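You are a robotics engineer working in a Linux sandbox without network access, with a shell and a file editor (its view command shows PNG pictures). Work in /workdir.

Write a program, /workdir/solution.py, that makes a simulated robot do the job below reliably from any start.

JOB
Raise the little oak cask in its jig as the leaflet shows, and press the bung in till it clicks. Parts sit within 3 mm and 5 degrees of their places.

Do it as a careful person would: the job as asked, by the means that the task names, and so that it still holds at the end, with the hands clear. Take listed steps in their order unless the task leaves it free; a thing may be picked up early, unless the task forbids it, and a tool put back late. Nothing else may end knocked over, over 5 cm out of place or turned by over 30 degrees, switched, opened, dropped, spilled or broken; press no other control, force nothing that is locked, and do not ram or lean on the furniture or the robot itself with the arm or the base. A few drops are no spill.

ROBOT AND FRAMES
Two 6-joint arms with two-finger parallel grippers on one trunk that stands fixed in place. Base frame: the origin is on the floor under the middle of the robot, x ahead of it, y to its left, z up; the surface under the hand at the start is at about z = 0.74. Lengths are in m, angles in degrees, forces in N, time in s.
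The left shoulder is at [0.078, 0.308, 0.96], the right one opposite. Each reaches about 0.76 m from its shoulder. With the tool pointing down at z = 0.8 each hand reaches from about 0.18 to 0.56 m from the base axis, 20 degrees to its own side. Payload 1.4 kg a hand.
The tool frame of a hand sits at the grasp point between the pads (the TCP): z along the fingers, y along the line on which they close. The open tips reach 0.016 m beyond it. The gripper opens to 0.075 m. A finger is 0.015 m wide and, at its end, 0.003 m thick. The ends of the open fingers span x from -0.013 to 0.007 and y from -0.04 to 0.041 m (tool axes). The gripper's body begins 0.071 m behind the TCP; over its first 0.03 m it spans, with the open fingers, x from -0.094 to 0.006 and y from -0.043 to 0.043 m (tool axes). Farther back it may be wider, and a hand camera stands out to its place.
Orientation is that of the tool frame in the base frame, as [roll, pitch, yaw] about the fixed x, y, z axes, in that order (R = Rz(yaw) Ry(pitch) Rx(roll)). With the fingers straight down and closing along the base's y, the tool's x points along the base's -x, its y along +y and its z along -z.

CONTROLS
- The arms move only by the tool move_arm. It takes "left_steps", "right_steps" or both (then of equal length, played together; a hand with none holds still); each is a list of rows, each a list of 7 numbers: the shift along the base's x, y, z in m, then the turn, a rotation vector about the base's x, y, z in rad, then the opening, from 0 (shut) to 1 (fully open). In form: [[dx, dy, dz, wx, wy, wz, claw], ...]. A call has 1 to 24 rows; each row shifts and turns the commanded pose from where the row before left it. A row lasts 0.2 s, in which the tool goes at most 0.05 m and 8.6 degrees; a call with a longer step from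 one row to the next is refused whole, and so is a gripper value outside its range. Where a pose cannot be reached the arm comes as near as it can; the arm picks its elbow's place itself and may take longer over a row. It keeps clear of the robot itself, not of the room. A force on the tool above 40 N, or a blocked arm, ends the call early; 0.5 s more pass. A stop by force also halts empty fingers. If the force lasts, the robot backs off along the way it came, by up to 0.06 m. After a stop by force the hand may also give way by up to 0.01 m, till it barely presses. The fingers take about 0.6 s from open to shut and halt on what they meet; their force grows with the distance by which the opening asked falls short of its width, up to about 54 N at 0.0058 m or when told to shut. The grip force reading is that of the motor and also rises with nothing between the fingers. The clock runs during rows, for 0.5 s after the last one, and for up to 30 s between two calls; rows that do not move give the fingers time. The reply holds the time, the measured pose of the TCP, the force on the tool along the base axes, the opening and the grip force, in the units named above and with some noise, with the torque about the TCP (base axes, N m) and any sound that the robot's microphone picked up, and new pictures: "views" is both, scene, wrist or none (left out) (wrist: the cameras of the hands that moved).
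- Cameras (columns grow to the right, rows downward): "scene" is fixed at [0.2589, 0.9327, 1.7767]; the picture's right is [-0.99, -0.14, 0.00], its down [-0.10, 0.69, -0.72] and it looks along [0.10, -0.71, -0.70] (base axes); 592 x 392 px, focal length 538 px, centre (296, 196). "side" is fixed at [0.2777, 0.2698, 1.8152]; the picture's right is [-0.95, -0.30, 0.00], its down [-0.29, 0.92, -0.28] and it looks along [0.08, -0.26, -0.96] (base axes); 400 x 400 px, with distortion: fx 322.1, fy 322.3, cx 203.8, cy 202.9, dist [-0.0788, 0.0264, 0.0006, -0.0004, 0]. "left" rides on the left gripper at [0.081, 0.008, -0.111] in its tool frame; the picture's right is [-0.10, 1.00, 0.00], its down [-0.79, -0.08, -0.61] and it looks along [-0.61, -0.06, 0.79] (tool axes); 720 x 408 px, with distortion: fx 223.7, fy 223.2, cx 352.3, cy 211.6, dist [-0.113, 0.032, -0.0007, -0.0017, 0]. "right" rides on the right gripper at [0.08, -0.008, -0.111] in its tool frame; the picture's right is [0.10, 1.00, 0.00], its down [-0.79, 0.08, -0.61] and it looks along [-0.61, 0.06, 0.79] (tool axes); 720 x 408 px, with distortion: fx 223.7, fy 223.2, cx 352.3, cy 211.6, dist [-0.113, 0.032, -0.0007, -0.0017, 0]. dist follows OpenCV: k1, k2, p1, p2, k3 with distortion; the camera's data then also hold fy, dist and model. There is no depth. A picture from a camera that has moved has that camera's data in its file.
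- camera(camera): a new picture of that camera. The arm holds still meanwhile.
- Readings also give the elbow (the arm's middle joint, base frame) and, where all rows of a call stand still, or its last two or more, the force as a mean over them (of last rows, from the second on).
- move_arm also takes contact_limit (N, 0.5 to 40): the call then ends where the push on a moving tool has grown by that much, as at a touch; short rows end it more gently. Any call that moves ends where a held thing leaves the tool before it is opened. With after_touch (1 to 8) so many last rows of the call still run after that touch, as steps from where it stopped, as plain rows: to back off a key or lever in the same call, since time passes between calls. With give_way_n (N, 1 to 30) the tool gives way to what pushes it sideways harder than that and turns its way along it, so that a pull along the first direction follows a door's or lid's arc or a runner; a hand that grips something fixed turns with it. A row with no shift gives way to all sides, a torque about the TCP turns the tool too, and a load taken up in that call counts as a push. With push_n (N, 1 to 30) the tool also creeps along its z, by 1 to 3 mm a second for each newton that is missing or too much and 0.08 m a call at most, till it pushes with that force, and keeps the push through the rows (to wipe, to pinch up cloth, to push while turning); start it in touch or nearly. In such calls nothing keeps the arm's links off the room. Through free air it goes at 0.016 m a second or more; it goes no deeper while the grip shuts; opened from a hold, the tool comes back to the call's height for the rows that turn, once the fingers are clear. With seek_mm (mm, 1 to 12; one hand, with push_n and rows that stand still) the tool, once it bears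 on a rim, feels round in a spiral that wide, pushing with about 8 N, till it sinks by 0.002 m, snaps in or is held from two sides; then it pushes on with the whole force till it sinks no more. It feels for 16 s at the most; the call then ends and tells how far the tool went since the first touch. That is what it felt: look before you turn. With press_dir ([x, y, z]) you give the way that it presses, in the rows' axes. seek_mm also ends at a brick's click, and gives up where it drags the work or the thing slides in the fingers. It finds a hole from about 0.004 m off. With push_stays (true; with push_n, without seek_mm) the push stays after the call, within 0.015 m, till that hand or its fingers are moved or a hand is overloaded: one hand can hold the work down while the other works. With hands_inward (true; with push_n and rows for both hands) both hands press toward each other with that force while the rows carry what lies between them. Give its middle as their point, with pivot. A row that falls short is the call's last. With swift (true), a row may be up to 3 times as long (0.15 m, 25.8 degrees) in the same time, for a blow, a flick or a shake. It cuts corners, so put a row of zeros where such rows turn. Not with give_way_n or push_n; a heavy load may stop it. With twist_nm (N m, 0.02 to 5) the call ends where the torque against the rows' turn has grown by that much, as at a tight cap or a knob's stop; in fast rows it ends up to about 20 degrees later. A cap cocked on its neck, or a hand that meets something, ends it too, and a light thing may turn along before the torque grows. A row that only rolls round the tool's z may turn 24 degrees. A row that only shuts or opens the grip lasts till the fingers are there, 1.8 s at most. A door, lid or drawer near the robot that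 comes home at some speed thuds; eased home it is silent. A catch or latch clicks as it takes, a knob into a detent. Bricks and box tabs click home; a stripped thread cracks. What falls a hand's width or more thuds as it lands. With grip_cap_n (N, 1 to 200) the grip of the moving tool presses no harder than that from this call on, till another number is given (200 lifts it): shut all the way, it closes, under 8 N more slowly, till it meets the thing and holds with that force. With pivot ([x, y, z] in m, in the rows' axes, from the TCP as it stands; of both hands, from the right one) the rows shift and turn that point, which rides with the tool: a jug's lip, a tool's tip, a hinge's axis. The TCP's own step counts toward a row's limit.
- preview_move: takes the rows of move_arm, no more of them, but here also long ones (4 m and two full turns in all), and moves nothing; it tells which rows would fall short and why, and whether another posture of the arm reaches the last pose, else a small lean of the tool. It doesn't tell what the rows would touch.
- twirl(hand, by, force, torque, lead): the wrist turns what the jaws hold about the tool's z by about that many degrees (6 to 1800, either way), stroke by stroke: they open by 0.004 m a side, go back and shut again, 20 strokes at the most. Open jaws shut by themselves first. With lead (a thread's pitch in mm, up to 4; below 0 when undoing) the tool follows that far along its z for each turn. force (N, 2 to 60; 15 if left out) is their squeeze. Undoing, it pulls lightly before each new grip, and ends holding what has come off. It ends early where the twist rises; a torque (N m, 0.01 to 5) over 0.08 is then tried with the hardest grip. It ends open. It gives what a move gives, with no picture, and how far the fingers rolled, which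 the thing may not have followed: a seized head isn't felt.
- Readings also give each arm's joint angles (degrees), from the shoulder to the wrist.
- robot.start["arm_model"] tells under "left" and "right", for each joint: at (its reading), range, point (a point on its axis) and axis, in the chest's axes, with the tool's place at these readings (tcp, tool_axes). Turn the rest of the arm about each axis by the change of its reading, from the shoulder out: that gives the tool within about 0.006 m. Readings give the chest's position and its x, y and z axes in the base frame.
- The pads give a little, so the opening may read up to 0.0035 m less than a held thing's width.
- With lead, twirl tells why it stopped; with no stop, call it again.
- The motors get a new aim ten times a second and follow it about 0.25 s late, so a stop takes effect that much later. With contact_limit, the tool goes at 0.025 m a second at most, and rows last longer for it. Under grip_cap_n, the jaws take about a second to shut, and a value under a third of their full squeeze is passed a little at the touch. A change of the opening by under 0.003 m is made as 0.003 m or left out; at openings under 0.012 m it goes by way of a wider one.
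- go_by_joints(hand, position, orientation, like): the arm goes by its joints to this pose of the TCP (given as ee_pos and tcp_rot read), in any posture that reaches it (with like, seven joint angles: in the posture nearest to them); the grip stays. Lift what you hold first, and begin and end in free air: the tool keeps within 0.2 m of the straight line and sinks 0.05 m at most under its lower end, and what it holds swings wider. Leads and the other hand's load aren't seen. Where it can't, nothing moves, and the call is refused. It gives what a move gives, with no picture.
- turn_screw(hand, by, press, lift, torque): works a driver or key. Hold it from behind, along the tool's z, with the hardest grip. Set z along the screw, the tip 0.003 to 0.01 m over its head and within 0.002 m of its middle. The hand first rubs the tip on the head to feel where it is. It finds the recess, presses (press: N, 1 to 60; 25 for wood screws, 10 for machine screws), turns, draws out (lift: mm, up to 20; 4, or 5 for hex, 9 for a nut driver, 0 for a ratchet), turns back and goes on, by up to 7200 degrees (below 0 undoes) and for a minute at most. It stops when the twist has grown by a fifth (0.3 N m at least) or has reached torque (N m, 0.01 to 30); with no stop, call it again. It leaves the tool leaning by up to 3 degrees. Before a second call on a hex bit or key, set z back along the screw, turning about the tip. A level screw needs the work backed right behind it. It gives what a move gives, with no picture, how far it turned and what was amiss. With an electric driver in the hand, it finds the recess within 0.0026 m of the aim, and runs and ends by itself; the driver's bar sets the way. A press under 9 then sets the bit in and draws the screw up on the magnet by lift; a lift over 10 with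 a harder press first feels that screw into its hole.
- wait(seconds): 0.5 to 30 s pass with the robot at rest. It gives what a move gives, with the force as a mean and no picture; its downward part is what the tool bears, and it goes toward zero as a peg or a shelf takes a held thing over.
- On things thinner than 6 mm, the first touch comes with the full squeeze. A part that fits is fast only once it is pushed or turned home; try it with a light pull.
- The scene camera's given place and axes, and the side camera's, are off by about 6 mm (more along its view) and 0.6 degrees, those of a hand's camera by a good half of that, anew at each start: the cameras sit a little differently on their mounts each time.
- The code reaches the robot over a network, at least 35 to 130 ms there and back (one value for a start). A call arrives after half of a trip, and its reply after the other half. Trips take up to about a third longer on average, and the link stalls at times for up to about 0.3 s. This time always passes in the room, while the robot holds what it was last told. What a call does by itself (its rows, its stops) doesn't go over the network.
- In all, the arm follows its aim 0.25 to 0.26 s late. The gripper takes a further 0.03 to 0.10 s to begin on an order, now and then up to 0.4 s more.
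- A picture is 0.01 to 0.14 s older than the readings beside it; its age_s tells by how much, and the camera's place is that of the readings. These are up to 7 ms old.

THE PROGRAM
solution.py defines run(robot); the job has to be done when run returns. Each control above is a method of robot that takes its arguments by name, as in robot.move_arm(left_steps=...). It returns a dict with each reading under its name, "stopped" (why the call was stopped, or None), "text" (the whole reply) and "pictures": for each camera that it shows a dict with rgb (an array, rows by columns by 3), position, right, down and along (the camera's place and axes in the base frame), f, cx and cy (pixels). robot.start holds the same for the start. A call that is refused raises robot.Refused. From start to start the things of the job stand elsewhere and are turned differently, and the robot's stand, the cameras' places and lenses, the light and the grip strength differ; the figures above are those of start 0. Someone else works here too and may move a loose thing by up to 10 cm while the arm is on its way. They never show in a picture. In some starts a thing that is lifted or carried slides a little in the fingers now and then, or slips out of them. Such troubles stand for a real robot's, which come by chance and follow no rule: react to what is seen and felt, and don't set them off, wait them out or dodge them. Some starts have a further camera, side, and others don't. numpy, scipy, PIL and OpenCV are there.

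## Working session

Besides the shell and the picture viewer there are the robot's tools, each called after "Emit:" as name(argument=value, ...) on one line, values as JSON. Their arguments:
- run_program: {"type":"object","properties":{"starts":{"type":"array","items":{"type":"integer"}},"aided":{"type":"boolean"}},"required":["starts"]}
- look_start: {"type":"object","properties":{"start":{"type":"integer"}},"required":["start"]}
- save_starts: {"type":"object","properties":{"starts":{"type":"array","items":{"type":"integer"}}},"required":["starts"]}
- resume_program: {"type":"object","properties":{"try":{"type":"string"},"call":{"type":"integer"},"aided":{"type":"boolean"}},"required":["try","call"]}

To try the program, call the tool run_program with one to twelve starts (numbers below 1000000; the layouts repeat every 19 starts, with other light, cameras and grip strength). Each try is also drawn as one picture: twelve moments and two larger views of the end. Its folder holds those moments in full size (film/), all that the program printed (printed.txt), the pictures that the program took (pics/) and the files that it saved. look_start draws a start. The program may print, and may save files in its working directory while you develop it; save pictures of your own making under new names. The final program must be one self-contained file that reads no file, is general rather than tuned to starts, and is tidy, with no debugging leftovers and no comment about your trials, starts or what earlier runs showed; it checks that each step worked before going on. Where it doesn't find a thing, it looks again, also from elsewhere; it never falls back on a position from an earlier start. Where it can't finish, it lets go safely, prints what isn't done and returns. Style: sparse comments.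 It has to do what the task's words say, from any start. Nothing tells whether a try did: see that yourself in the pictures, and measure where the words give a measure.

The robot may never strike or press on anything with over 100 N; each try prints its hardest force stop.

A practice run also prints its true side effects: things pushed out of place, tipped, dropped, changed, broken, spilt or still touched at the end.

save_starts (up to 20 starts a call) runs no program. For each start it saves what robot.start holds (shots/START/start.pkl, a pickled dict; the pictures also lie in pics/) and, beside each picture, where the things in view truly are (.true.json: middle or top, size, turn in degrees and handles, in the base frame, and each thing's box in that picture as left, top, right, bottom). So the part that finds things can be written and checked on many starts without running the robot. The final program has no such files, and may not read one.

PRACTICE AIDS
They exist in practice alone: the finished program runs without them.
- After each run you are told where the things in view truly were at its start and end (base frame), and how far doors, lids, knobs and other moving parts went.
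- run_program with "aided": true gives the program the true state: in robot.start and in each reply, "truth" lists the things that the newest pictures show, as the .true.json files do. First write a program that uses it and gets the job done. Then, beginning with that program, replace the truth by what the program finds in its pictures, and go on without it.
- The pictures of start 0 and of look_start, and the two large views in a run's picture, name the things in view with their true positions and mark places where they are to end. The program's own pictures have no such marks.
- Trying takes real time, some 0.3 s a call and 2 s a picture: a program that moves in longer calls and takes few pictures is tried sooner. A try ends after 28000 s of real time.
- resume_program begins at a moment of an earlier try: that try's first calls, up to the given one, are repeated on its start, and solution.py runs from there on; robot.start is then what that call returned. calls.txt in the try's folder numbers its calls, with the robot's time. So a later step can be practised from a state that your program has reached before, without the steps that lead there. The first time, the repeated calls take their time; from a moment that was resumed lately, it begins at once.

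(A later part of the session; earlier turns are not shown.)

```bash
cd /workdir; ls; wc -l src/*; cat go.sh mk.py exp/devrun.py
```

```text
aim.py
aims.py
ba.py
ba0.py
ba1.pkl
ba1.py
ba2.pkl
ba2.py
bah.pkl
bah.py
base.py
bias.py
c1.txt
c2.txt
cal2.py
cal_1.pkl
cal_12.pkl
cal_14.pkl
cal_2.pkl
cal_3.pkl
cal_9.pkl
calib.py
calib0.py
colour.pkl
d2.py
d3.py
d4.py
d5.py
d6.py
d7.pkl
d7.py
d8.py
dev.py
dyn.pkl
dyn.py
exp
fake.py
fit.py
fit1.py
fit2.py
fit3.py
geo.py
go.sh
lib.py
mk.py
mon.sh
mon.txt
mont.py
pics
plot.py
poses.pkl
press.py
rect.py
runs
see.py
shots
shots.py
showv.py
slips.py
solution.py
src
src_old1
src_old2
src_old3
src_old4
src_old5
start0
t1.py
t10.py
t11.py
t12.py
t13.py
t14.py
t15.py
t16.pkl
t16.py
t17.py
t18.py
t19.py
t2.py
t20.py
t21.py
t22.pkl
t22.py
t23.py
t24.py
t25.py
t26.py
t3.py
t4.py
t5.py
t6.py
t7.py
t8.py
t9.py
tapstat.py
tr.py
v
v3.pkl
vis.py
world.py
z2.py
zoom.py
zv.py
   71 src/a_math.py
   66 src/b_chain.py
  140 src/c_arm.py
  235 src/d_mesh.py
   74 src/e_kit.py
  190 src/f_track.py
  111 src/g_hand.py
   52 src/h_room.py
  130 src/i_bench.py
  136 src/j_move.py
  147 src/k_grip.py
  383 src/l_job.py
 1735 total
#!/bin/bash
# go.sh [UNTIL] [run step]
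python3 mk.py abcdefghijklmnopq exp/devrun.py
[ -n "$1" ] && sed -i "s/UNTIL=99/UNTIL=$1/" solution.py
[ -n "$2" ] && sed -i "s/RESUME=None/RESUME=('$2',$3)/" solution.py && grep "STEP $3\b" runs/$2/notes.txt
python3 -c "import ast;ast.parse(open('solution.py').read())"
import sys,glob
# mk.py letters extra files...
fs=[f for f in sorted(glob.glob('src/*.py')) if f[4] in sys.argv[1]]+sys.argv[2:]
open('solution.py','w').write('\n\n'.join(open(f).read() for f in fs))
import pickle,time,sys,types,traceback,os
np.set_printoptions(precision=1,suppress=True,linewidth=250)
LOG=[];NOTE=[];SHOTS=[];BASE=[0]
RESUME=None;UNTIL=99
def note(*a):
    NOTE.append((BASE[0]+len(LOG),)+a);open('notes.txt','a').write(' '.join([str(BASE[0]+len(LOG))]+['%.4g'%v if isinstance(v,float) else str(v) for v in a])+'\n')
def logged(robot):
    def wrap_(f):
        def g(**k):
            r=f(**k);LOG.append((k,{a:b for a,b in r.items() if a not in('pictures','text') }));return r
        return g
    robot.move_arm=wrap_(robot.move_arm)
_update=Bench.update
def update(self,hand,picture,things,rough=False):
    _update(self,hand,picture,things,rough)
    SHOTS.append((BASE[0]+len(LOG),hand.name,hand.camera(),hand.tool(),hand.width,[(t.kind,t.T,t.seen,t.shown,t.held) for t in self.things+[t for t in things if t not in self.things]]))
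Bench.update=update
_tap=Arm.tap;TAPS=[]
def tap(self,change):
    q,m=self.q,self.motor;_tap(self,change);TAPS.append((BASE[0]+len(LOG),self.name,q,change,self.q-q,self.motor-m))
Arm.tap=tap
_regain=Bench.regain
def regain(self,hand,picture,thing,sigma):
    _regain(self,hand,picture,thing,sigma)
    SHOTS.append((BASE[0]+len(LOG),hand.name,hand.camera(),hand.tool(),hand.width,[(t.kind,t.T,t.seen,t.shown,t.held) for t in self.things]))
Bench.regain=regain
class Un(pickle.Unpickler):
    def find_class(s,m,n): return globals()[n] if n in globals() and m.split('.')[0] not in('numpy','builtins','scipy') else super().find_class(m,n)
    def persistent_load(s,k): return s.robot if k=='robot' else s.robot.start if k=='reply' else MESH[k]
def save(job,robot,name):
    if not hasattr(sys.modules.get(__name__),'Cooper'): sys.modules[__name__]=types.SimpleNamespace(**globals())
    class P(pickle.Pickler):
        def persistent_id(s,o):
            if o is robot: return 'robot'
            if o is job.left.reply or o is job.right.reply: return 'reply'
            if isinstance(o,Mesh): return next((k for k,m in MESH.items() if m is o),None)
    P(open(name,'wb')).dump((BASE[0]+len(LOG),job))
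def run(robot):
    logged(robot);first=0
    if RESUME:
        u=Un(open(f'/workdir/runs/{RESUME[0]}/state{RESUME[1]}.pkl','rb'));u.robot=robot;BASE[0],job=u.load();first=RESUME[1]
    else: job=Cooper(robot)
    try:
        for k,(f,a) in enumerate(job.steps()):
            if first<=k<UNTIL:
                save(job,robot,f'state{k}.pkl');note('STEP',k,a[1:2],round(time.process_time()));f(*a)
            elif k==UNTIL: save(job,robot,f'state{k}.pkl');note('STEP',k)
    except Exception as e:
        save(job,robot,'state99.pkl');note('FAIL',repr(e),[(f.name,f.lineno) for f in traceback.extract_tb(e.__traceback__)][1:]);print(k,repr(e))
    finally: pickle.dump((SHOTS,LOG,NOTE),open('log.pkl','wb'));pickle.dump(TAPS,open('taps.pkl','wb'))
```

```bash
cd /workdir; cat src/a_math.py src/b_chain.py src/c_arm.py
```

```text
from contextlib import suppress
from itertools import product

import cv2
import numpy as np
from scipy.optimize import linear_sum_assignment
from scipy.sparse.csgraph import dijkstra
from scipy.spatial import ConvexHull
from scipy.spatial.distance import cdist
from scipy.spatial.transform import Rotation as Rot

MM = 0.001
inv = np.linalg.inv
norm = np.linalg.norm


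def pose(p=(0, 0, 0), R=np.eye(3)):
    T = np.zeros(np.broadcast_shapes(np.shape(p)[:-1], np.shape(R)[:-2]) + (4, 4))
    T[..., :3, :3], T[..., :3, 3], T[..., 3, 3] = R, p, 1
    return T


def turn(axis, deg):
    return Rot.from_euler(axis, deg, degrees=True).as_matrix()


def apply(T, X):
    return np.asarray(X) @ T[:3, :3].T + T[:3, 3]


def twist(v):
    return pose(v[..., :3], Rot.from_rotvec(v[..., 3:]).as_matrix())


def gap(A, B):
    """Shift and rotation vector, in the outer frame, that take pose A to pose B."""
    return np.r_[B[:3, 3] - A[:3, 3], Rot.from_matrix(B[:3, :3] @ A[:3, :3].T).as_rotvec()]


def nudge(T, v):
    return pose(T[..., :3, 3] + v[..., :3], Rot.from_rotvec(v[..., 3:]).as_matrix() @ T[..., :3, :3])


def spread(shift_mm, turn_deg):
    return np.r_[np.broadcast_to(shift_mm, 3) * MM, np.radians(np.broadcast_to(turn_deg, 3))]


def raised(T, dz):
    return pose((0, 0, dz)) @ T


def downward(yaw, lean=0):
    """Tool axes with the fingers down, leaning towards the heading yaw."""
    return turn('yz', [180 - lean, yaw])


def bearing(T):
    return np.degrees(np.arctan2(T[1, 0], T[0, 0]))


def wrap(deg):
    return (deg + 180) % 360 - 180


def polar(r, deg):
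    return np.array([r * np.cos(np.radians(deg)), r * np.sin(np.radians(deg)), 0])


def box(*spans):
    """All combinations of the values."""
    return np.stack(np.meshgrid(*spans, indexing='ij'), -1).reshape(-1, len(spans))
class Chain:
    """Kinematics of one arm: a turntable, three parallel joints and a two-joint wrist."""
    USED = [0, 1, 3, 4, 5, 6]

    def __init__(self, model, chest):
        self.zero = np.array(model['at'])[self.USED]
        self.range = np.array(model['range'])[self.USED]
        self.point = apply(chest, np.array(model['point'])[self.USED])
        axis = np.array(model['axis'])[self.USED] @ chest[:3, :3].T
        self.axis = axis / norm(axis, axis=1)[:, None]
        self.tool = chest @ pose(model['tcp'], Rot.from_matrix(np.array(model['tool_axes']).T).as_matrix())
        self.cross = np.cross(np.eye(3), self.axis[:, None])
        self.tool, self.point, self.axis = self.frames(np.array([0, 0, 90, 0, 90, 0]))
        self.zero = np.array([0., 0, 90, 0, 90, 0])
        self.cross = np.cross(np.eye(3), self.axis[:, None])
        p, a = self.point, self.axis
        wrist = p[4] + a[4] * ((p[5] - p[4]) @ a[4])
        self.wrist = apply(inv(self.tool), wrist)
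        links = np.diff(np.vstack([p[1:4], wrist])[:, ::2], axis=0)
        self.length, self.slant = norm(links, axis=1), np.arctan2(*links.T)

    def frames(self, q):
        """Tool pose, and a point and the direction of each joint axis, for one posture or a stack of them."""
        angles = np.radians(q - self.zero)[..., None, None]
        R = np.eye(3) + np.sin(angles) * self.cross + (1 - np.cos(angles)) * (self.cross @ self.cross)
        links = pose(self.point - np.einsum('...kij,kj->...ki', R, self.point), R)
        for k in range(1, 6):
            links[..., k, :, :] = links[..., k - 1, :, :] @ links[..., k, :, :]
        points, axes = (np.einsum('...kij,kj->...ki', links[..., :3, :3], v) for v in (self.point, self.axis))
        return links[..., 5, :, :] @ self.tool, points + links[..., :3, 3], axes

    def fk(self, q):
        return self.frames(q)[0]

    def jacobian(self, q, at=None):
        """Shift of a point that rides with the tool, and the tool's turn, for a degree of each joint."""
        T, points, axes = self.frames(q)
        return np.radians(np.hstack([np.cross(axes, (T[:3, 3] if at is None else at) - points), axes]).T)

    def ik(self, T):
        """Elbow-up joint angles for one pose or a stack of them; NaN beyond reach."""
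        R = T[..., :3, :3]
        w = T[..., :3, 3] + R @ self.wrist - self.point[0]
        heading = np.arctan2(w[..., 1], w[..., 0])
        ahead = np.stack([np.cos(heading), np.sin(heading), 0 * heading], -1)
        side = np.cross([0, 0, 1], ahead)
        z = R[..., 2]
        pitch = np.arctan2((z * ahead).sum(-1), z[..., 2]) % (2 * np.pi)
        normal = ahead * np.cos(pitch)[..., None] - np.array([0, 0, 1]) * np.sin(pitch)[..., None]
        shoulder = self.point[1] - self.point[0]
        l1, l2, l3 = self.length
        x = np.hypot(w[..., 0], w[..., 1]) - shoulder[0] - l3 * np.sin(pitch)
        y = w[..., 2] - shoulder[2] - l3 * np.cos(pitch)
        c = (x * x + y * y - l1 * l1 - l2 * l2) / (2 * l1 * l2)
        bend = np.arccos(np.where(np.abs(c) < 1, c, np.nan))
        upper = np.arctan2(x, y) - np.arctan2(l2 * np.sin(bend), l1 + l2 * np.cos(bend))
        q2 = upper - self.slant[0]
        q3 = upper + bend - self.slant[1] - q2
        hand = self.axis[0, 2]
        roll = np.arctan2(-(R[..., 1] * normal).sum(-1), (R[..., 0] * normal).sum(-1))
        q = [heading * hand, q2, q3, pitch - self.slant[2] - q2 - q3, -np.arcsin((z * side).sum(-1)) * hand, roll * hand]
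        return np.degrees(np.stack(q, -1)) + self.zero

    def margin(self, q):
        """Degrees left to the nearest joint limit."""
        return np.nan_to_num(np.minimum(q - self.range[:, 0], self.range[:, 1] - q), nan=-99).min(-1)
OPEN = 0.075
MASSES = np.array([1.0, 0.45, 0.4, 0.6])
# For each joint, in degrees and degrees per N m of load: its lag in motion, the kick that frees it, and its droop.
FRICTION = np.array([(0.33, 0.46, 0.49, 0.51, 0.55, 0.54), (0, 0.11, 0.09, 0.65, 1.36, 0)])
STICTION = np.array([(0.35, -0.2, 0.8, 1.0, 1.15, 1.1), (0, 0.3, 0.2, 1.0, 2.4, 0)])
DROOP = np.array([0, 0.04, 0.07, 0.11, 0.9, 0])
# Its free play, how far it goes for a degree of kick beyond that, and the scatter of such a step.
PLAY = np.array([0.175, 0.075, 0.01, 0.03, 0.1, 0.07])
GAIN = np.array([1, 0.7, 0.6, 0.5, 0.57, 0.57])
SCATTER = np.array([0.1, 0.13, 0.25, 0.14, 0.07, 0.08])
# How closely it comes to rest where it should.
RESTING = np.array([0.15, 0.27, 0.45, 0.42, 0.2, 0.2])


class Halted(Exception):
    """The robot ended a call early."""


class Arm:
    """One arm, driven in joint space so that the joints' friction and play can be made up for."""

    def __init__(self, robot, name):
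        self.robot, self.name = robot, name
        self.chain = Chain(robot.start['arm_model'][name], pose(robot.start['chest position']))
        self.aim, self.doubt, self.mate = self.reading(robot.start), np.zeros((6, 6)), None
        self.q = self.motor = self.angles(robot.start)
        self.reply, self.width, self.opening = robot.start, robot.start[name + '_width'], OPEN
        self.lag, self.kick = np.zeros((2, 6)), np.zeros((2, 6))
        self.heard, self.lost = '', False

    def reading(self, reply):
        return pose(reply[self.name + '_ee_pos'], turn('xyz', reply[self.name + '_tcp_rot']))

    def angles(self, reply):
        """The motors' angles, refined by the reading of the tool's pose."""
        q, noise = np.array(reply[self.name + '_joint angles'])[Chain.USED], spread(0.17, 0.04)
        miss, J = gap(self.chain.fk(q), self.reading(reply)), self.chain.jacobian(q) / noise[:, None]
        return q + np.linalg.solve(J.T @ J + np.eye(6) / 0.035 ** 2, J.T @ (miss / noise))

    def read(self, reply):
        self.reply, self.width = reply, reply[self.name + '_width']
        before, self.motor = self.motor, self.angles(reply)
        moved = np.where(np.abs(self.motor - before) > 0.08, self.motor - before, 0)
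        self.q = self.motor + np.clip(self.q - before - moved, -PLAY, PLAY)

    def call(self, rows, **options):
        rows = [[*np.array(v, float).tolist(), float(self.opening / OPEN)] for v in rows]
        reply = self.robot.move_arm(**{self.name + '_steps': rows}, **options)
        self.read(reply)
        self.heard += reply.get('heard') or ''
        if reply['stopped']:
            self.lost |= 'left the tool' in reply['stopped']
            self.mate.read(reply)
            self.mate.forget()
        if reply['stopped'] or 'out of reach' in reply['text']:
            self.forget()
            raise Halted(reply['stopped'] or 'a pose was out of reach')

    def forget(self):
        """A stop leaves the commanded pose at about the measured one."""
        self.aim, self.doubt = self.reading(self.reply), np.diag(spread(2, 0.4) ** 2)

    def recall(self, miss, moved):
        """Where the joints come to rest tells where the commanded pose really is."""
        H = inv(self.chain.jacobian(self.q))[moved]
        gain = self.doubt @ H.T @ inv(H @ self.doubt @ H.T + np.diag(RESTING[moved] ** 2))
        self.aim, self.doubt = nudge(self.aim, gain @ miss[moved]), self.doubt - gain @ H @ self.doubt

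    def send(self, aims, **options):
        rows = []
        aims = np.clip(aims, *(self.chain.range + (0.3, -0.3)).T)
        aims[:, 2] = np.maximum(aims[:, 2], 22)
        for T in self.chain.fk(aims):
            v = gap(self.aim, T)
            for left in range(int(max(norm(v[:3]) / 0.048, norm(v[3:]) / 0.145)) + 1, 0, -1):
                v = gap(self.aim, T) / left
                # The robot takes rows to 0.1 mm and 0.01 degrees.
                rows.append(np.r_[v[:3].round(4), np.radians(np.degrees(v[3:]).round(2))])
                self.aim = nudge(self.aim, rows[-1])
        for part in np.array_split(rows, (len(rows) + 23) // 24):
            self.call(part, **options)

    def torque(self, q):
        """Rough torque of the arm's own weight about each joint."""
        T, p, axes = self.chain.frames(q)
        wrist = apply(T, self.chain.wrist)
        middles = np.array([(p[2] + p[3]) / 2, (p[3] + wrist) / 2, wrist, apply(T, (-0.04, 0, -0.1))])
        carried = np.arange(6)[:, None] <= np.arange(2, 6)
        levers = ((middles - p[:, None]) * (MASSES * carried)[..., None]).sum(1)
        return (np.cross(levers, (0, 0, -9.81)) * axes).sum(1)

    def lead(self, q, way=0, table=FRICTION):
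        """How far the aim has to be ahead of each motor to move it this way, or to leave it at ease."""
        load = self.torque(q)
        return way * (table[0] + table[1] * np.abs(load)) - DROOP * load

    def follow(self, path, rest=3, **options):
        """Goes along joint angles, one for each row, leading every joint by its lag."""
        aims, last, begun, way = [], self.q, self.q, np.zeros(6)
        for q in path:
            now = np.where(np.abs(q - last) > 0.02, np.sign(q - last), way)
            begun, way = np.where(now == way, begun, last), now
            side = (way > 0).astype(int), np.arange(6)
            lead = self.lead(q, way) + np.where(way == 0, self.motor - self.q, way * PLAY + self.lag[side])
            aims += [q + lead] if aims else [last + lead, q + lead]
            last = q
        self.send(aims + aims[-1:] * rest, **options)
        moved = (self.motor - begun) * way > 0.5
        self.q = np.where(moved, self.motor - way * PLAY, self.q)
        if rest and np.abs(last - self.q).max() < 2.5:
            self.recall(self.q - last, moved)
        if rest and np.abs(last - self.q).max() < 1.2:
            self.lag[side] += 0.06 * moved * (last - self.q)

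    def tap(self, change):
        """Small steps of some joints, each by a kick that lasts one row."""
        way, before = np.sign(change), self.motor
        side = (way > 0).astype(int), np.arange(6)
        goal = np.where(way == 0, before, self.q + change + way * PLAY)
        size = np.abs(goal - before)
        kick, rest = before + self.lead(goal, way, STICTION) + way * (size / GAIN + self.kick[side]), goal + self.lead(goal)
        rest[0] = kick[0]
        self.send([kick, rest, rest])
        self.kick *= 0.98
        self.kick[side] += np.abs(way) * np.clip(0.5 * (size - (self.motor - before) * way), -0.15, 0.15)
        self.kick = np.clip(self.kick, -0.4, 0.7)

    def relax(self):
        self.send([self.motor + self.lead(self.motor)])

    def fingers(self, opening, **options):
        self.opening = min(opening, OPEN)
        self.call(np.zeros((2, 6)), **options)

    def clicked(self):
        return 'snap' in self.heard or 'click' in self.heard

    def photo(self):
        self.call(np.zeros((1, 6)), views='wrist')
        return Picture(self.reply['pictures'][self.name])
```

```bash
cd /workdir; cat src/d_mesh.py src/e_kit.py
```

```text
TABLE_Z = 0.74
TABLE, GREEN, OAK, CHAR, BLACK, STEEL, RED, FINGER, HIDDEN = range(9)
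# Log colour of each material against the table's, and how much darker its upright faces are.
COLOUR = np.array([(0, 0, 0), (-0.76, -0.44, -0.38), (-0.04, -0.16, -0.3), (-1.0, -1.05, -1.1), (-1.02, -1.04, -1.04),
                   (-0.07, 0.04, 0.26), (-0.18, -0.8, -0.72), (-1.1, -1.1, -1.1), (0, 0, 0)])
SHADE = np.outer([0, 0.34, 0.5, 0.2, 0.39, 0.53, 0.55, 0, 0], [0.85, 0.95, 1.25])
BACKDROPS = np.array([(0, 0, 0), (0, 0, 0), (0.1, 0.2, 0.4), (-0.85, -0.8, -0.6), (-0.85, -0.8, -0.6)])
CONTRAST = np.array([(1, 1, 1), (8, -8, 0), (3, 3, -6)])


class Mesh:
    """Closed triangle mesh that knows which two faces meet at each edge."""

    def __init__(self, *pieces, creases=True):
        starts = np.cumsum([0] + [len(p[0]) for p in pieces])
        self.V = np.vstack([p[0] for p in pieces])
        self.F = np.vstack([p[1] + s for p, s in zip(pieces, starts)])
        self.stuff = np.concatenate([p[2] for p in pieces])
        a, b, c = self.V[self.F.T]
        n = np.cross(b - a, c - a)
        self.N = n / (norm(n, axis=1)[:, None] + 1e-15)
        faces = {}
        for i, f in enumerate(self.F.tolist()):
            for k in range(3):
                faces.setdefault(tuple(sorted((f[k], f[k - 1]))), []).append(i)
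        faces = {e: f for e, f in faces.items() if len(f) == 2}
        self.E, self.EF = np.array(list(faces)), np.array(list(faces.values()))
        sharp, border = np.einsum('ij,ij->i', *self.N[self.EF.T]) < 0.85, np.ptp(self.stuff[self.EF], axis=1) > 0
        self.drawn = border | (sharp & creases)
        a, b = self.V[self.E[sharp | border].T]
        dots = np.vstack([a + (b - a) * t for t in np.linspace(0, 1, 13)])
        dots = dots[np.argsort(-dots[:, 2], kind='stable')]
        self.dots = dots[np.unique((dots / 0.006).round(), axis=0, return_index=True)[1]]


def ears(outline):
    """Triangles that fill a flat, possibly concave outline."""
    P = outline - outline.mean(0)
    normal = np.cross(P, np.roll(P, -1, 0)).sum(0)
    left, out = list(range(len(P))), []

    def area(a, b, c):
        return np.cross(P[b] - P[a], P[c] - P[a]) @ normal

    while len(left) > 3:
        corners = [(left[i - 2], left[i - 1], left[i]) for i in range(len(left))]
        free = [(a, b, c) for a, b, c in corners if area(a, b, c) > 1e-16 and not any(
            min(area(a, b, k), area(b, c, k), area(c, a, k)) > -1e-16 for k in left if k not in (a, b, c))]
        out.append(min(free or corners, key=lambda t: norm(P[t[0]] - P[t[2]])))
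        left.remove(out[-1][1])
    return out + [tuple(left)]


def loft(rings, stuff, ring=False):
    """Skin over a stack of outlines, closed into a ring or by a cap at both ends."""
    rings = np.array(rings, float)
    n, m = rings.shape[:2]
    stuff = np.broadcast_to(stuff, m)
    F, S = [], []
    for i in range(n if ring else n - 1):
        for k in range(m):
            a, b = i * m + k, i * m + (k + 1) % m
            c, d = (i + 1) % n * m + (k + 1) % m, (i + 1) % n * m + k
            F += [(a, b, c), (a, c, d)]
            S += [stuff[k]] * 2
    if not ring:
        for a, b, c in ears(rings[0]):
            F += [(a, c, b), tuple((n - 1) * m + np.array([a, b, c]))]
            S += [stuff[0]] * 2
    V, F = rings.reshape(-1, 3), np.array(F)
    if np.linalg.det(V[F] - V.mean(0)).sum() < 0:
        F = F[:, ::-1]
    return V, F, np.array(S)


def lathe(profile, stuff, n=48):
    a = np.arange(n) * 2 * np.pi / n
    return loft([[(r * np.cos(t), r * np.sin(t), z) for r, z in profile] for t in a], stuff, ring=True)


def moved(piece, T):
    return apply(T, piece[0]), piece[1], piece[2]


class Lens:
    def __init__(self, pic):
        self.f = np.array([pic['f'], pic.get('fy', pic['f'])])
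        self.c = np.array([pic['cx'], pic['cy']])
        self.k = np.array(pic.get('dist', [0] * 5), float)
        self.size = np.array(pic['rgb'].shape[1::-1])

    def pixels(self, X):
        z = np.maximum(X[..., 2], 1e-3)
        x, y = X[..., 0] / z, X[..., 1] / z
        k1, k2, p1, p2, k3 = self.k
        r = x * x + y * y
        g = 1 + r * (k1 + r * (k2 + r * k3))
        return np.stack([x * g + 2 * p1 * x * y + p2 * (r + 2 * x * x),
                         y * g + 2 * p2 * x * y + p1 * (r + 2 * y * y)], -1) * self.f + self.c

    def rays(self, uv):
        uv = np.array(uv, float).reshape(-1, 1, 2)
        K = np.array([[self.f[0], 0, self.c[0]], [0, self.f[1], self.c[1]], [0, 0, 1]])
        n = cv2.undistortPointsIter(uv, K, self.k, None, None, (1, 25, 0)) if len(uv) else uv
        return np.c_[n.reshape(-1, 2), np.ones(len(n))]

    def inside(self, uv, margin):
        return np.all((uv > margin) & (uv < self.size - 1 - margin), -1)


def camera_pose(pic):
    axes = np.array([pic['right'], pic['down'], pic['along']], float).T
    return pose(pic['position'], Rot.from_matrix(axes).as_matrix())


class Scene:
    """Meshes at their poses, as one camera sees them."""

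    def __init__(self, lens, camera, placed):
        self.lens, self.camera, self.placed, self.front = lens, camera, [], []
        faces = []
        for i, (mesh, T) in enumerate(placed):
            C = inv(camera) @ T
            front = np.einsum('ij,ij->i', mesh.N, inv(C)[:3, 3] - mesh.V[mesh.F[:, 0]]) > 0
            P = apply(C, mesh.V)[mesh.F]
            keep = front & (P[..., 2].min(1) > 0.008) & (np.abs(np.linalg.det(P)) > 1e-15)
            faces.append((P[keep], mesh.stuff[keep], mesh.N[keep] @ T[2, :3], np.full(keep.sum(), i)))
            self.placed.append((mesh, C))
            self.front.append(front)
        P, stuff, up, owner = map(np.concatenate, zip(*faces))
        self.stuff, self.up, self.owner = np.r_[stuff, TABLE], np.r_[up, 1], np.r_[owner, -1]
        flat = (P[..., :2] / P[..., 2:]).astype('f4')
        self.low, self.high = flat.min(1), flat.max(1)
        self.solve = inv(P.transpose(0, 2, 1))

    def cast(self, rays):
        """Depth at which each ray (z = 1) first meets a face, and that face; -1 is the background."""
        depth, face = np.full(len(rays), np.inf), np.full(len(rays), -1)
        order = np.argsort(rays[:, 0])
        for part in np.array_split(order, len(order) // 150 + 1) if len(order) else []:
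            xy = rays[part, :2].astype('f4')
            near = np.flatnonzero(((self.high >= xy.min(0)) & (self.low <= xy.max(0))).all(1))
            (x, y), lo, hi = xy.T[:, :, None], self.low[near], self.high[near]
            i, j = np.nonzero((x >= lo[:, 0]) & (x <= hi[:, 0]) & (y >= lo[:, 1]) & (y <= hi[:, 1]))
            i, j = part[i], near[j]
            w = np.einsum('nij,nj->ni', self.solve[j], rays[i])
            hit = w.min(1) >= 0
            z = 1 / w[hit].sum(1)
            far_first = np.argsort(-z)
            i = i[hit][far_first]
            depth[i], face[i] = z[far_first], j[hit][far_first]
        return depth, face

    def outline(self, index, spacing=3.0):
        """Points on the visible edges of one mesh, with the step in colour to be expected across each."""
        mesh, C = self.placed[index]
        front = self.front[index][mesh.EF]
        edges = np.flatnonzero((front[:, 0] != front[:, 1]) | (front.all(1) & mesh.drawn))
        ends = apply(C, mesh.V[mesh.E[edges]])
        uv = self.lens.pixels(ends)
        ok = (ends[..., 2].min(1) > 0.015) & self.lens.inside(uv, -80).all(1)
        edges, uv = edges[ok], uv[ok]
        length = np.r_[0, np.cumsum(norm(uv[:, 1] - uv[:, 0], axis=1))]
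        at = np.arange(spacing / 2, length[-1], spacing)
        k = np.searchsorted(length, at) - 1
        edge, t = edges[k], ((at - length[k]) / (length[k + 1] - length[k]))[:, None]
        a, b = mesh.V[mesh.E[edge].T]
        X = a + (b - a) * t
        P = apply(C, X)
        uv = self.lens.pixels(P)
        d = self.lens.pixels(apply(C, X + (b - a) * 0.01)) - uv
        normal = d[:, ::-1] * [1, -1] / (norm(d, axis=1)[:, None] + 1e-12)
        ok = self.lens.inside(uv, 4)
        ok[ok] = self.cast(P[ok] / P[ok, 2:])[0] > P[ok, 2] - 4e-4
        rise = apply(self.camera, P)[:, 2] - self.camera[2, 3]
        high = self.camera[2, 3] + rise - TABLE_Z > -0.07 * rise / norm(P, axis=1)
        out = select(dict(X=X, uv=uv, normal=normal, high=high, edge=edge, t=t), ok)
        beside = out['uv'][:, None] + out['normal'][:, None] * np.array([[-2.6], [-0.7], [0.7], [2.6]])
        face = self.cast(self.lens.rays(beside))[1].reshape(-1, 4)
        stuff = self.stuff[face]
        shade = SHADE[stuff] * (np.maximum(self.up[face], -0.2)[..., None] - 1)
        backdrop = ((stuff == TABLE) & out['high'][:, None])[..., None]
        colours = np.array([COLOUR[stuff] + shade * dim + backdrop * behind
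                            for dim, behind in zip((1, 0.2, 0.6, 1, 0.2), BACKDROPS)])
        steps = np.einsum('k,vnkc->nvc', [-0.8, -0.2, 0.2, 0.8], colours)
        share = np.einsum('nkc,nc->nk', np.diff(colours[0], axis=1), steps[:, 0])
        rival = np.abs(share[:, ::2]).max(1)
        steps = steps @ CONTRAST.T
        out['step'], out['lone'], out['border'] = steps[:, 0], share[:, 1] > 2 * rival, stuff[:, 1] != stuff[:, 2]
        mirrored = steps[:, :1] * np.where((stuff == BLACK).any(1)[:, None, None], (1, 0, 0), 1)
        steps = np.concatenate([steps, mirrored], 1)
        out['steps'] = np.where(norm(steps, axis=2, keepdims=True) > 0.7, steps, steps[:, :1])
        clear = (share[:, 1] > 0.8 * rival) & (norm(out['step'], axis=1) > 0.7)
        return select(out, clear & (stuff != HIDDEN).all(1))


def select(points, keep):
    return {k: v[keep] for k, v in points.items()}


def sample(image, uv):
    uv = uv.astype('f4')
    return cv2.remap(image, uv[..., 0], uv[..., 1], cv2.INTER_LINEAR, borderMode=cv2.BORDER_REPLICATE)


def likeness(seen, expected):
    """How well steps in colour match the expected ones, from 0 to 1."""
    size = norm(expected, axis=-1)
    along = (seen * expected).sum(-1) / size
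    astray = np.sqrt(np.maximum((seen * seen).sum(-1) - along ** 2, 0))
    return np.clip((along - 0.6 * astray) / (0.6 * size), 0, 1)


class Picture:
    def __init__(self, pic):
        self.lens = Lens(pic)
        self.rgb = cv2.GaussianBlur(pic['rgb'].astype('f4'), (0, 0), 0.6)
        self.tone = np.log(self.rgb + 12) @ CONTRAST.T.astype('f4')

    def edges(self, points, reach):
        """Offset along each point's normal to the edge that suits it best, and how well it does."""
        offsets = np.arange(-np.ceil(reach) - 2, np.ceil(reach) + 2.1, 0.5)
        n = points['normal'][:, None]
        uv = points['uv'][:, None] + n * offsets[:, None]
        rgb = sum(sample(self.rgb, uv + n[..., ::-1] * [s, -s]) for s in (-1, 0, 1)) / 3
        tone = np.log(rgb + 12) @ CONTRAST.T
        suits = likeness((tone[:, 8:] - tone[:, :-8])[:, None], points['steps'][:, :, None]).max(1)
        slope = rgb[:, 2:] - rgb[:, :-2]
        step = rgb[:, 8:] - rgb[:, :-8]
        step /= norm(step, axis=2, keepdims=True) + 1e-6
        a, b, c = ((slope[:, k:slope.shape[1] - 6 + k] * step).sum(2) for k in (2, 3, 4))
        merit = ((b >= a) & (b > c)) * suits * np.sqrt(np.maximum(b, 0)) * np.exp(-(offsets[4:-4] / reach) ** 2)
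        k = np.arange(len(merit)), merit.argmax(1)
        fine = 0.25 * (a[k] - c[k]) / np.minimum(a[k] - 2 * b[k] + c[k], -1e-6)
        return offsets[4:-4][k[1]] + np.clip(fine, -0.5, 0.5), suits[k] * (merit[k] > 0)
JIG_HEIGHT, STAVE_HEIGHT, RING, PITCH, RACK_FLOOR = np.array([16, 140, 47, 56, 8]) * MM


def round_thing(profile, stuff, n=48):
    return lathe(np.array(profile) * MM, stuff, n)


def prism(outline, ys, stuff):
    return loft([[(x * MM, y * MM, z * MM) for x, z in outline] for y in ys], stuff)


def jig_mesh():
    post = [(73, 0), (73, 46), (64, 46), (60.4, 40), (60.4, 36), (58, 36), (58, 12), (55.4, 6), (55.4, 0)]
    posts = [moved(prism(post, (-6, 6), GREEN), pose(R=turn('z', a))) for a in range(45, 360, 90)]
    plate = [(0.1, -4), (15.5, -4), (16.4, 0), (78, 0), (78, -15.8), (0.1, -15.8)]
    return Mesh(round_thing(plate, GREEN, 64), *posts)


def rack_piece(count):
    half = count * 28 + 3.4
    channel = [(-18.8, 0), (18.8, 0), (18.8, 49.3), (8.4, 49.3), (8.4, 8), (-8.4, 8), (-8.4, 49.3), (-18.8, 49.3)]
    return prism(channel, np.linspace(-half, half, 2 * count), GREEN)


def rack_slots(count):
    return [pose((0.0013, (k - (count - 1) / 2) * PITCH, RACK_FLOOR), turn('z', 180)) for k in range(count)]


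def stave_piece():
    """The origin is the middle of the foot; x points out of the cask."""
    half = [(0, 51, 2), (8, 51, 0), (15.8, 51, 0), (15.85, 53.4, 0), (33, 55.8, 0), (50, 56.2, 0), (50.05, 58.4, 0)]
    levels = half + [(70, 59.7, 0)] + [(140 - z, outer, inset) for z, outer, inset in half[::-1]]
    rings = []
    for z, outer, inset in levels:
        arcs = [(r, a * (19.9 - np.degrees(inset / r))) for r, way in ((outer, 1), (42.7, -1))
                for a in way * np.linspace(-1, 1, 5)]
        rings.append([polar(r * MM, a) + (-RING, 0, z * MM) for r, a in arcs])
    return loft(rings, [OAK] * 5 + [CHAR] * 4 + [OAK])


def hoop_mesh(radius, height, stuff):
    return Mesh(round_thing([(radius - 1.7, 0), (radius, 0), (radius, height), (radius - 1.7, height)], stuff))


def finger_outline(width):
    # Rows: height, back edge, front edge, inner face, outer face.
    levels = np.array([(16, -3.8, 7, 0.1, 2.7), (4, -13.8, 7.2, 0, 4.5), (-15, -30, 7.6, 0.8, 8.3),
                       (-35, -47.4, 8, 1.7, 16.4), (-57, -86, 8.4, 2.6, 24.9)]) * MM
    return np.array([[(a, i, z), (b, i, z), (b, o, z), (a, o, z)] for z, a, b, i, o in levels]) + (0, width / 2, 0)


def hand_mesh(width):
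    finger = finger_outline(width) - (0.0014, 0, 0.0023)
    body = [[(x, y * (0.032 + max(width / 2, 0.025)), z) for x, y in [(-0.094, -1), (0.013, -1), (0.013, 1), (-0.094, 1)]]
            for z in (-0.13, -0.052)]
    return Mesh(loft(finger, FINGER), loft(finger * (1, -1, 1), FINGER), loft(body, HIDDEN))


MESH = {
    'jig': jig_mesh(),
    'stave': Mesh(stave_piece(), creases=False),
    'long rack': Mesh(rack_piece(5)),
    'short rack': Mesh(rack_piece(4)),
    'small hoop': hoop_mesh(54, 16, BLACK),
    'large hoop': hoop_mesh(59, 14, STEEL),
    'bottom': Mesh(round_thing([(0.1, 0), (14, 0), (14, 8.5), (42, 8.5), (42, 18), (39.3, 20.7), (0.1, 20.7)], OAK),
                   prism([(-7.8, 20.7), (7.8, 20.7), (7.8, 34), (-7.8, 34)], (-31.6, 31.6), OAK)),
    'head': Mesh(round_thing([(11.6, 0), (39.3, 0), (42, 2.7), (42, 8), (52.5, 8), (52.5, 13.6), (51.2, 15.1),
                              (19.7, 15.1), (19.7, 29), (11.6, 29)], OAK)),
    'bung': Mesh(round_thing([(0.1, 0), (8.55, 0), (10.3, 4.7), (10.3, 14.1), (13.6, 14.1), (13.6, 26), (11.3, 28),
                              (0.1, 28)], RED, 24), creases=False),
}
SLOTS = {'long rack': rack_slots(5), 'short rack': rack_slots(4)}
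STOCKED = Mesh(rack_piece(4), *[moved(stave_piece(), T) for T in rack_slots(4)])
```

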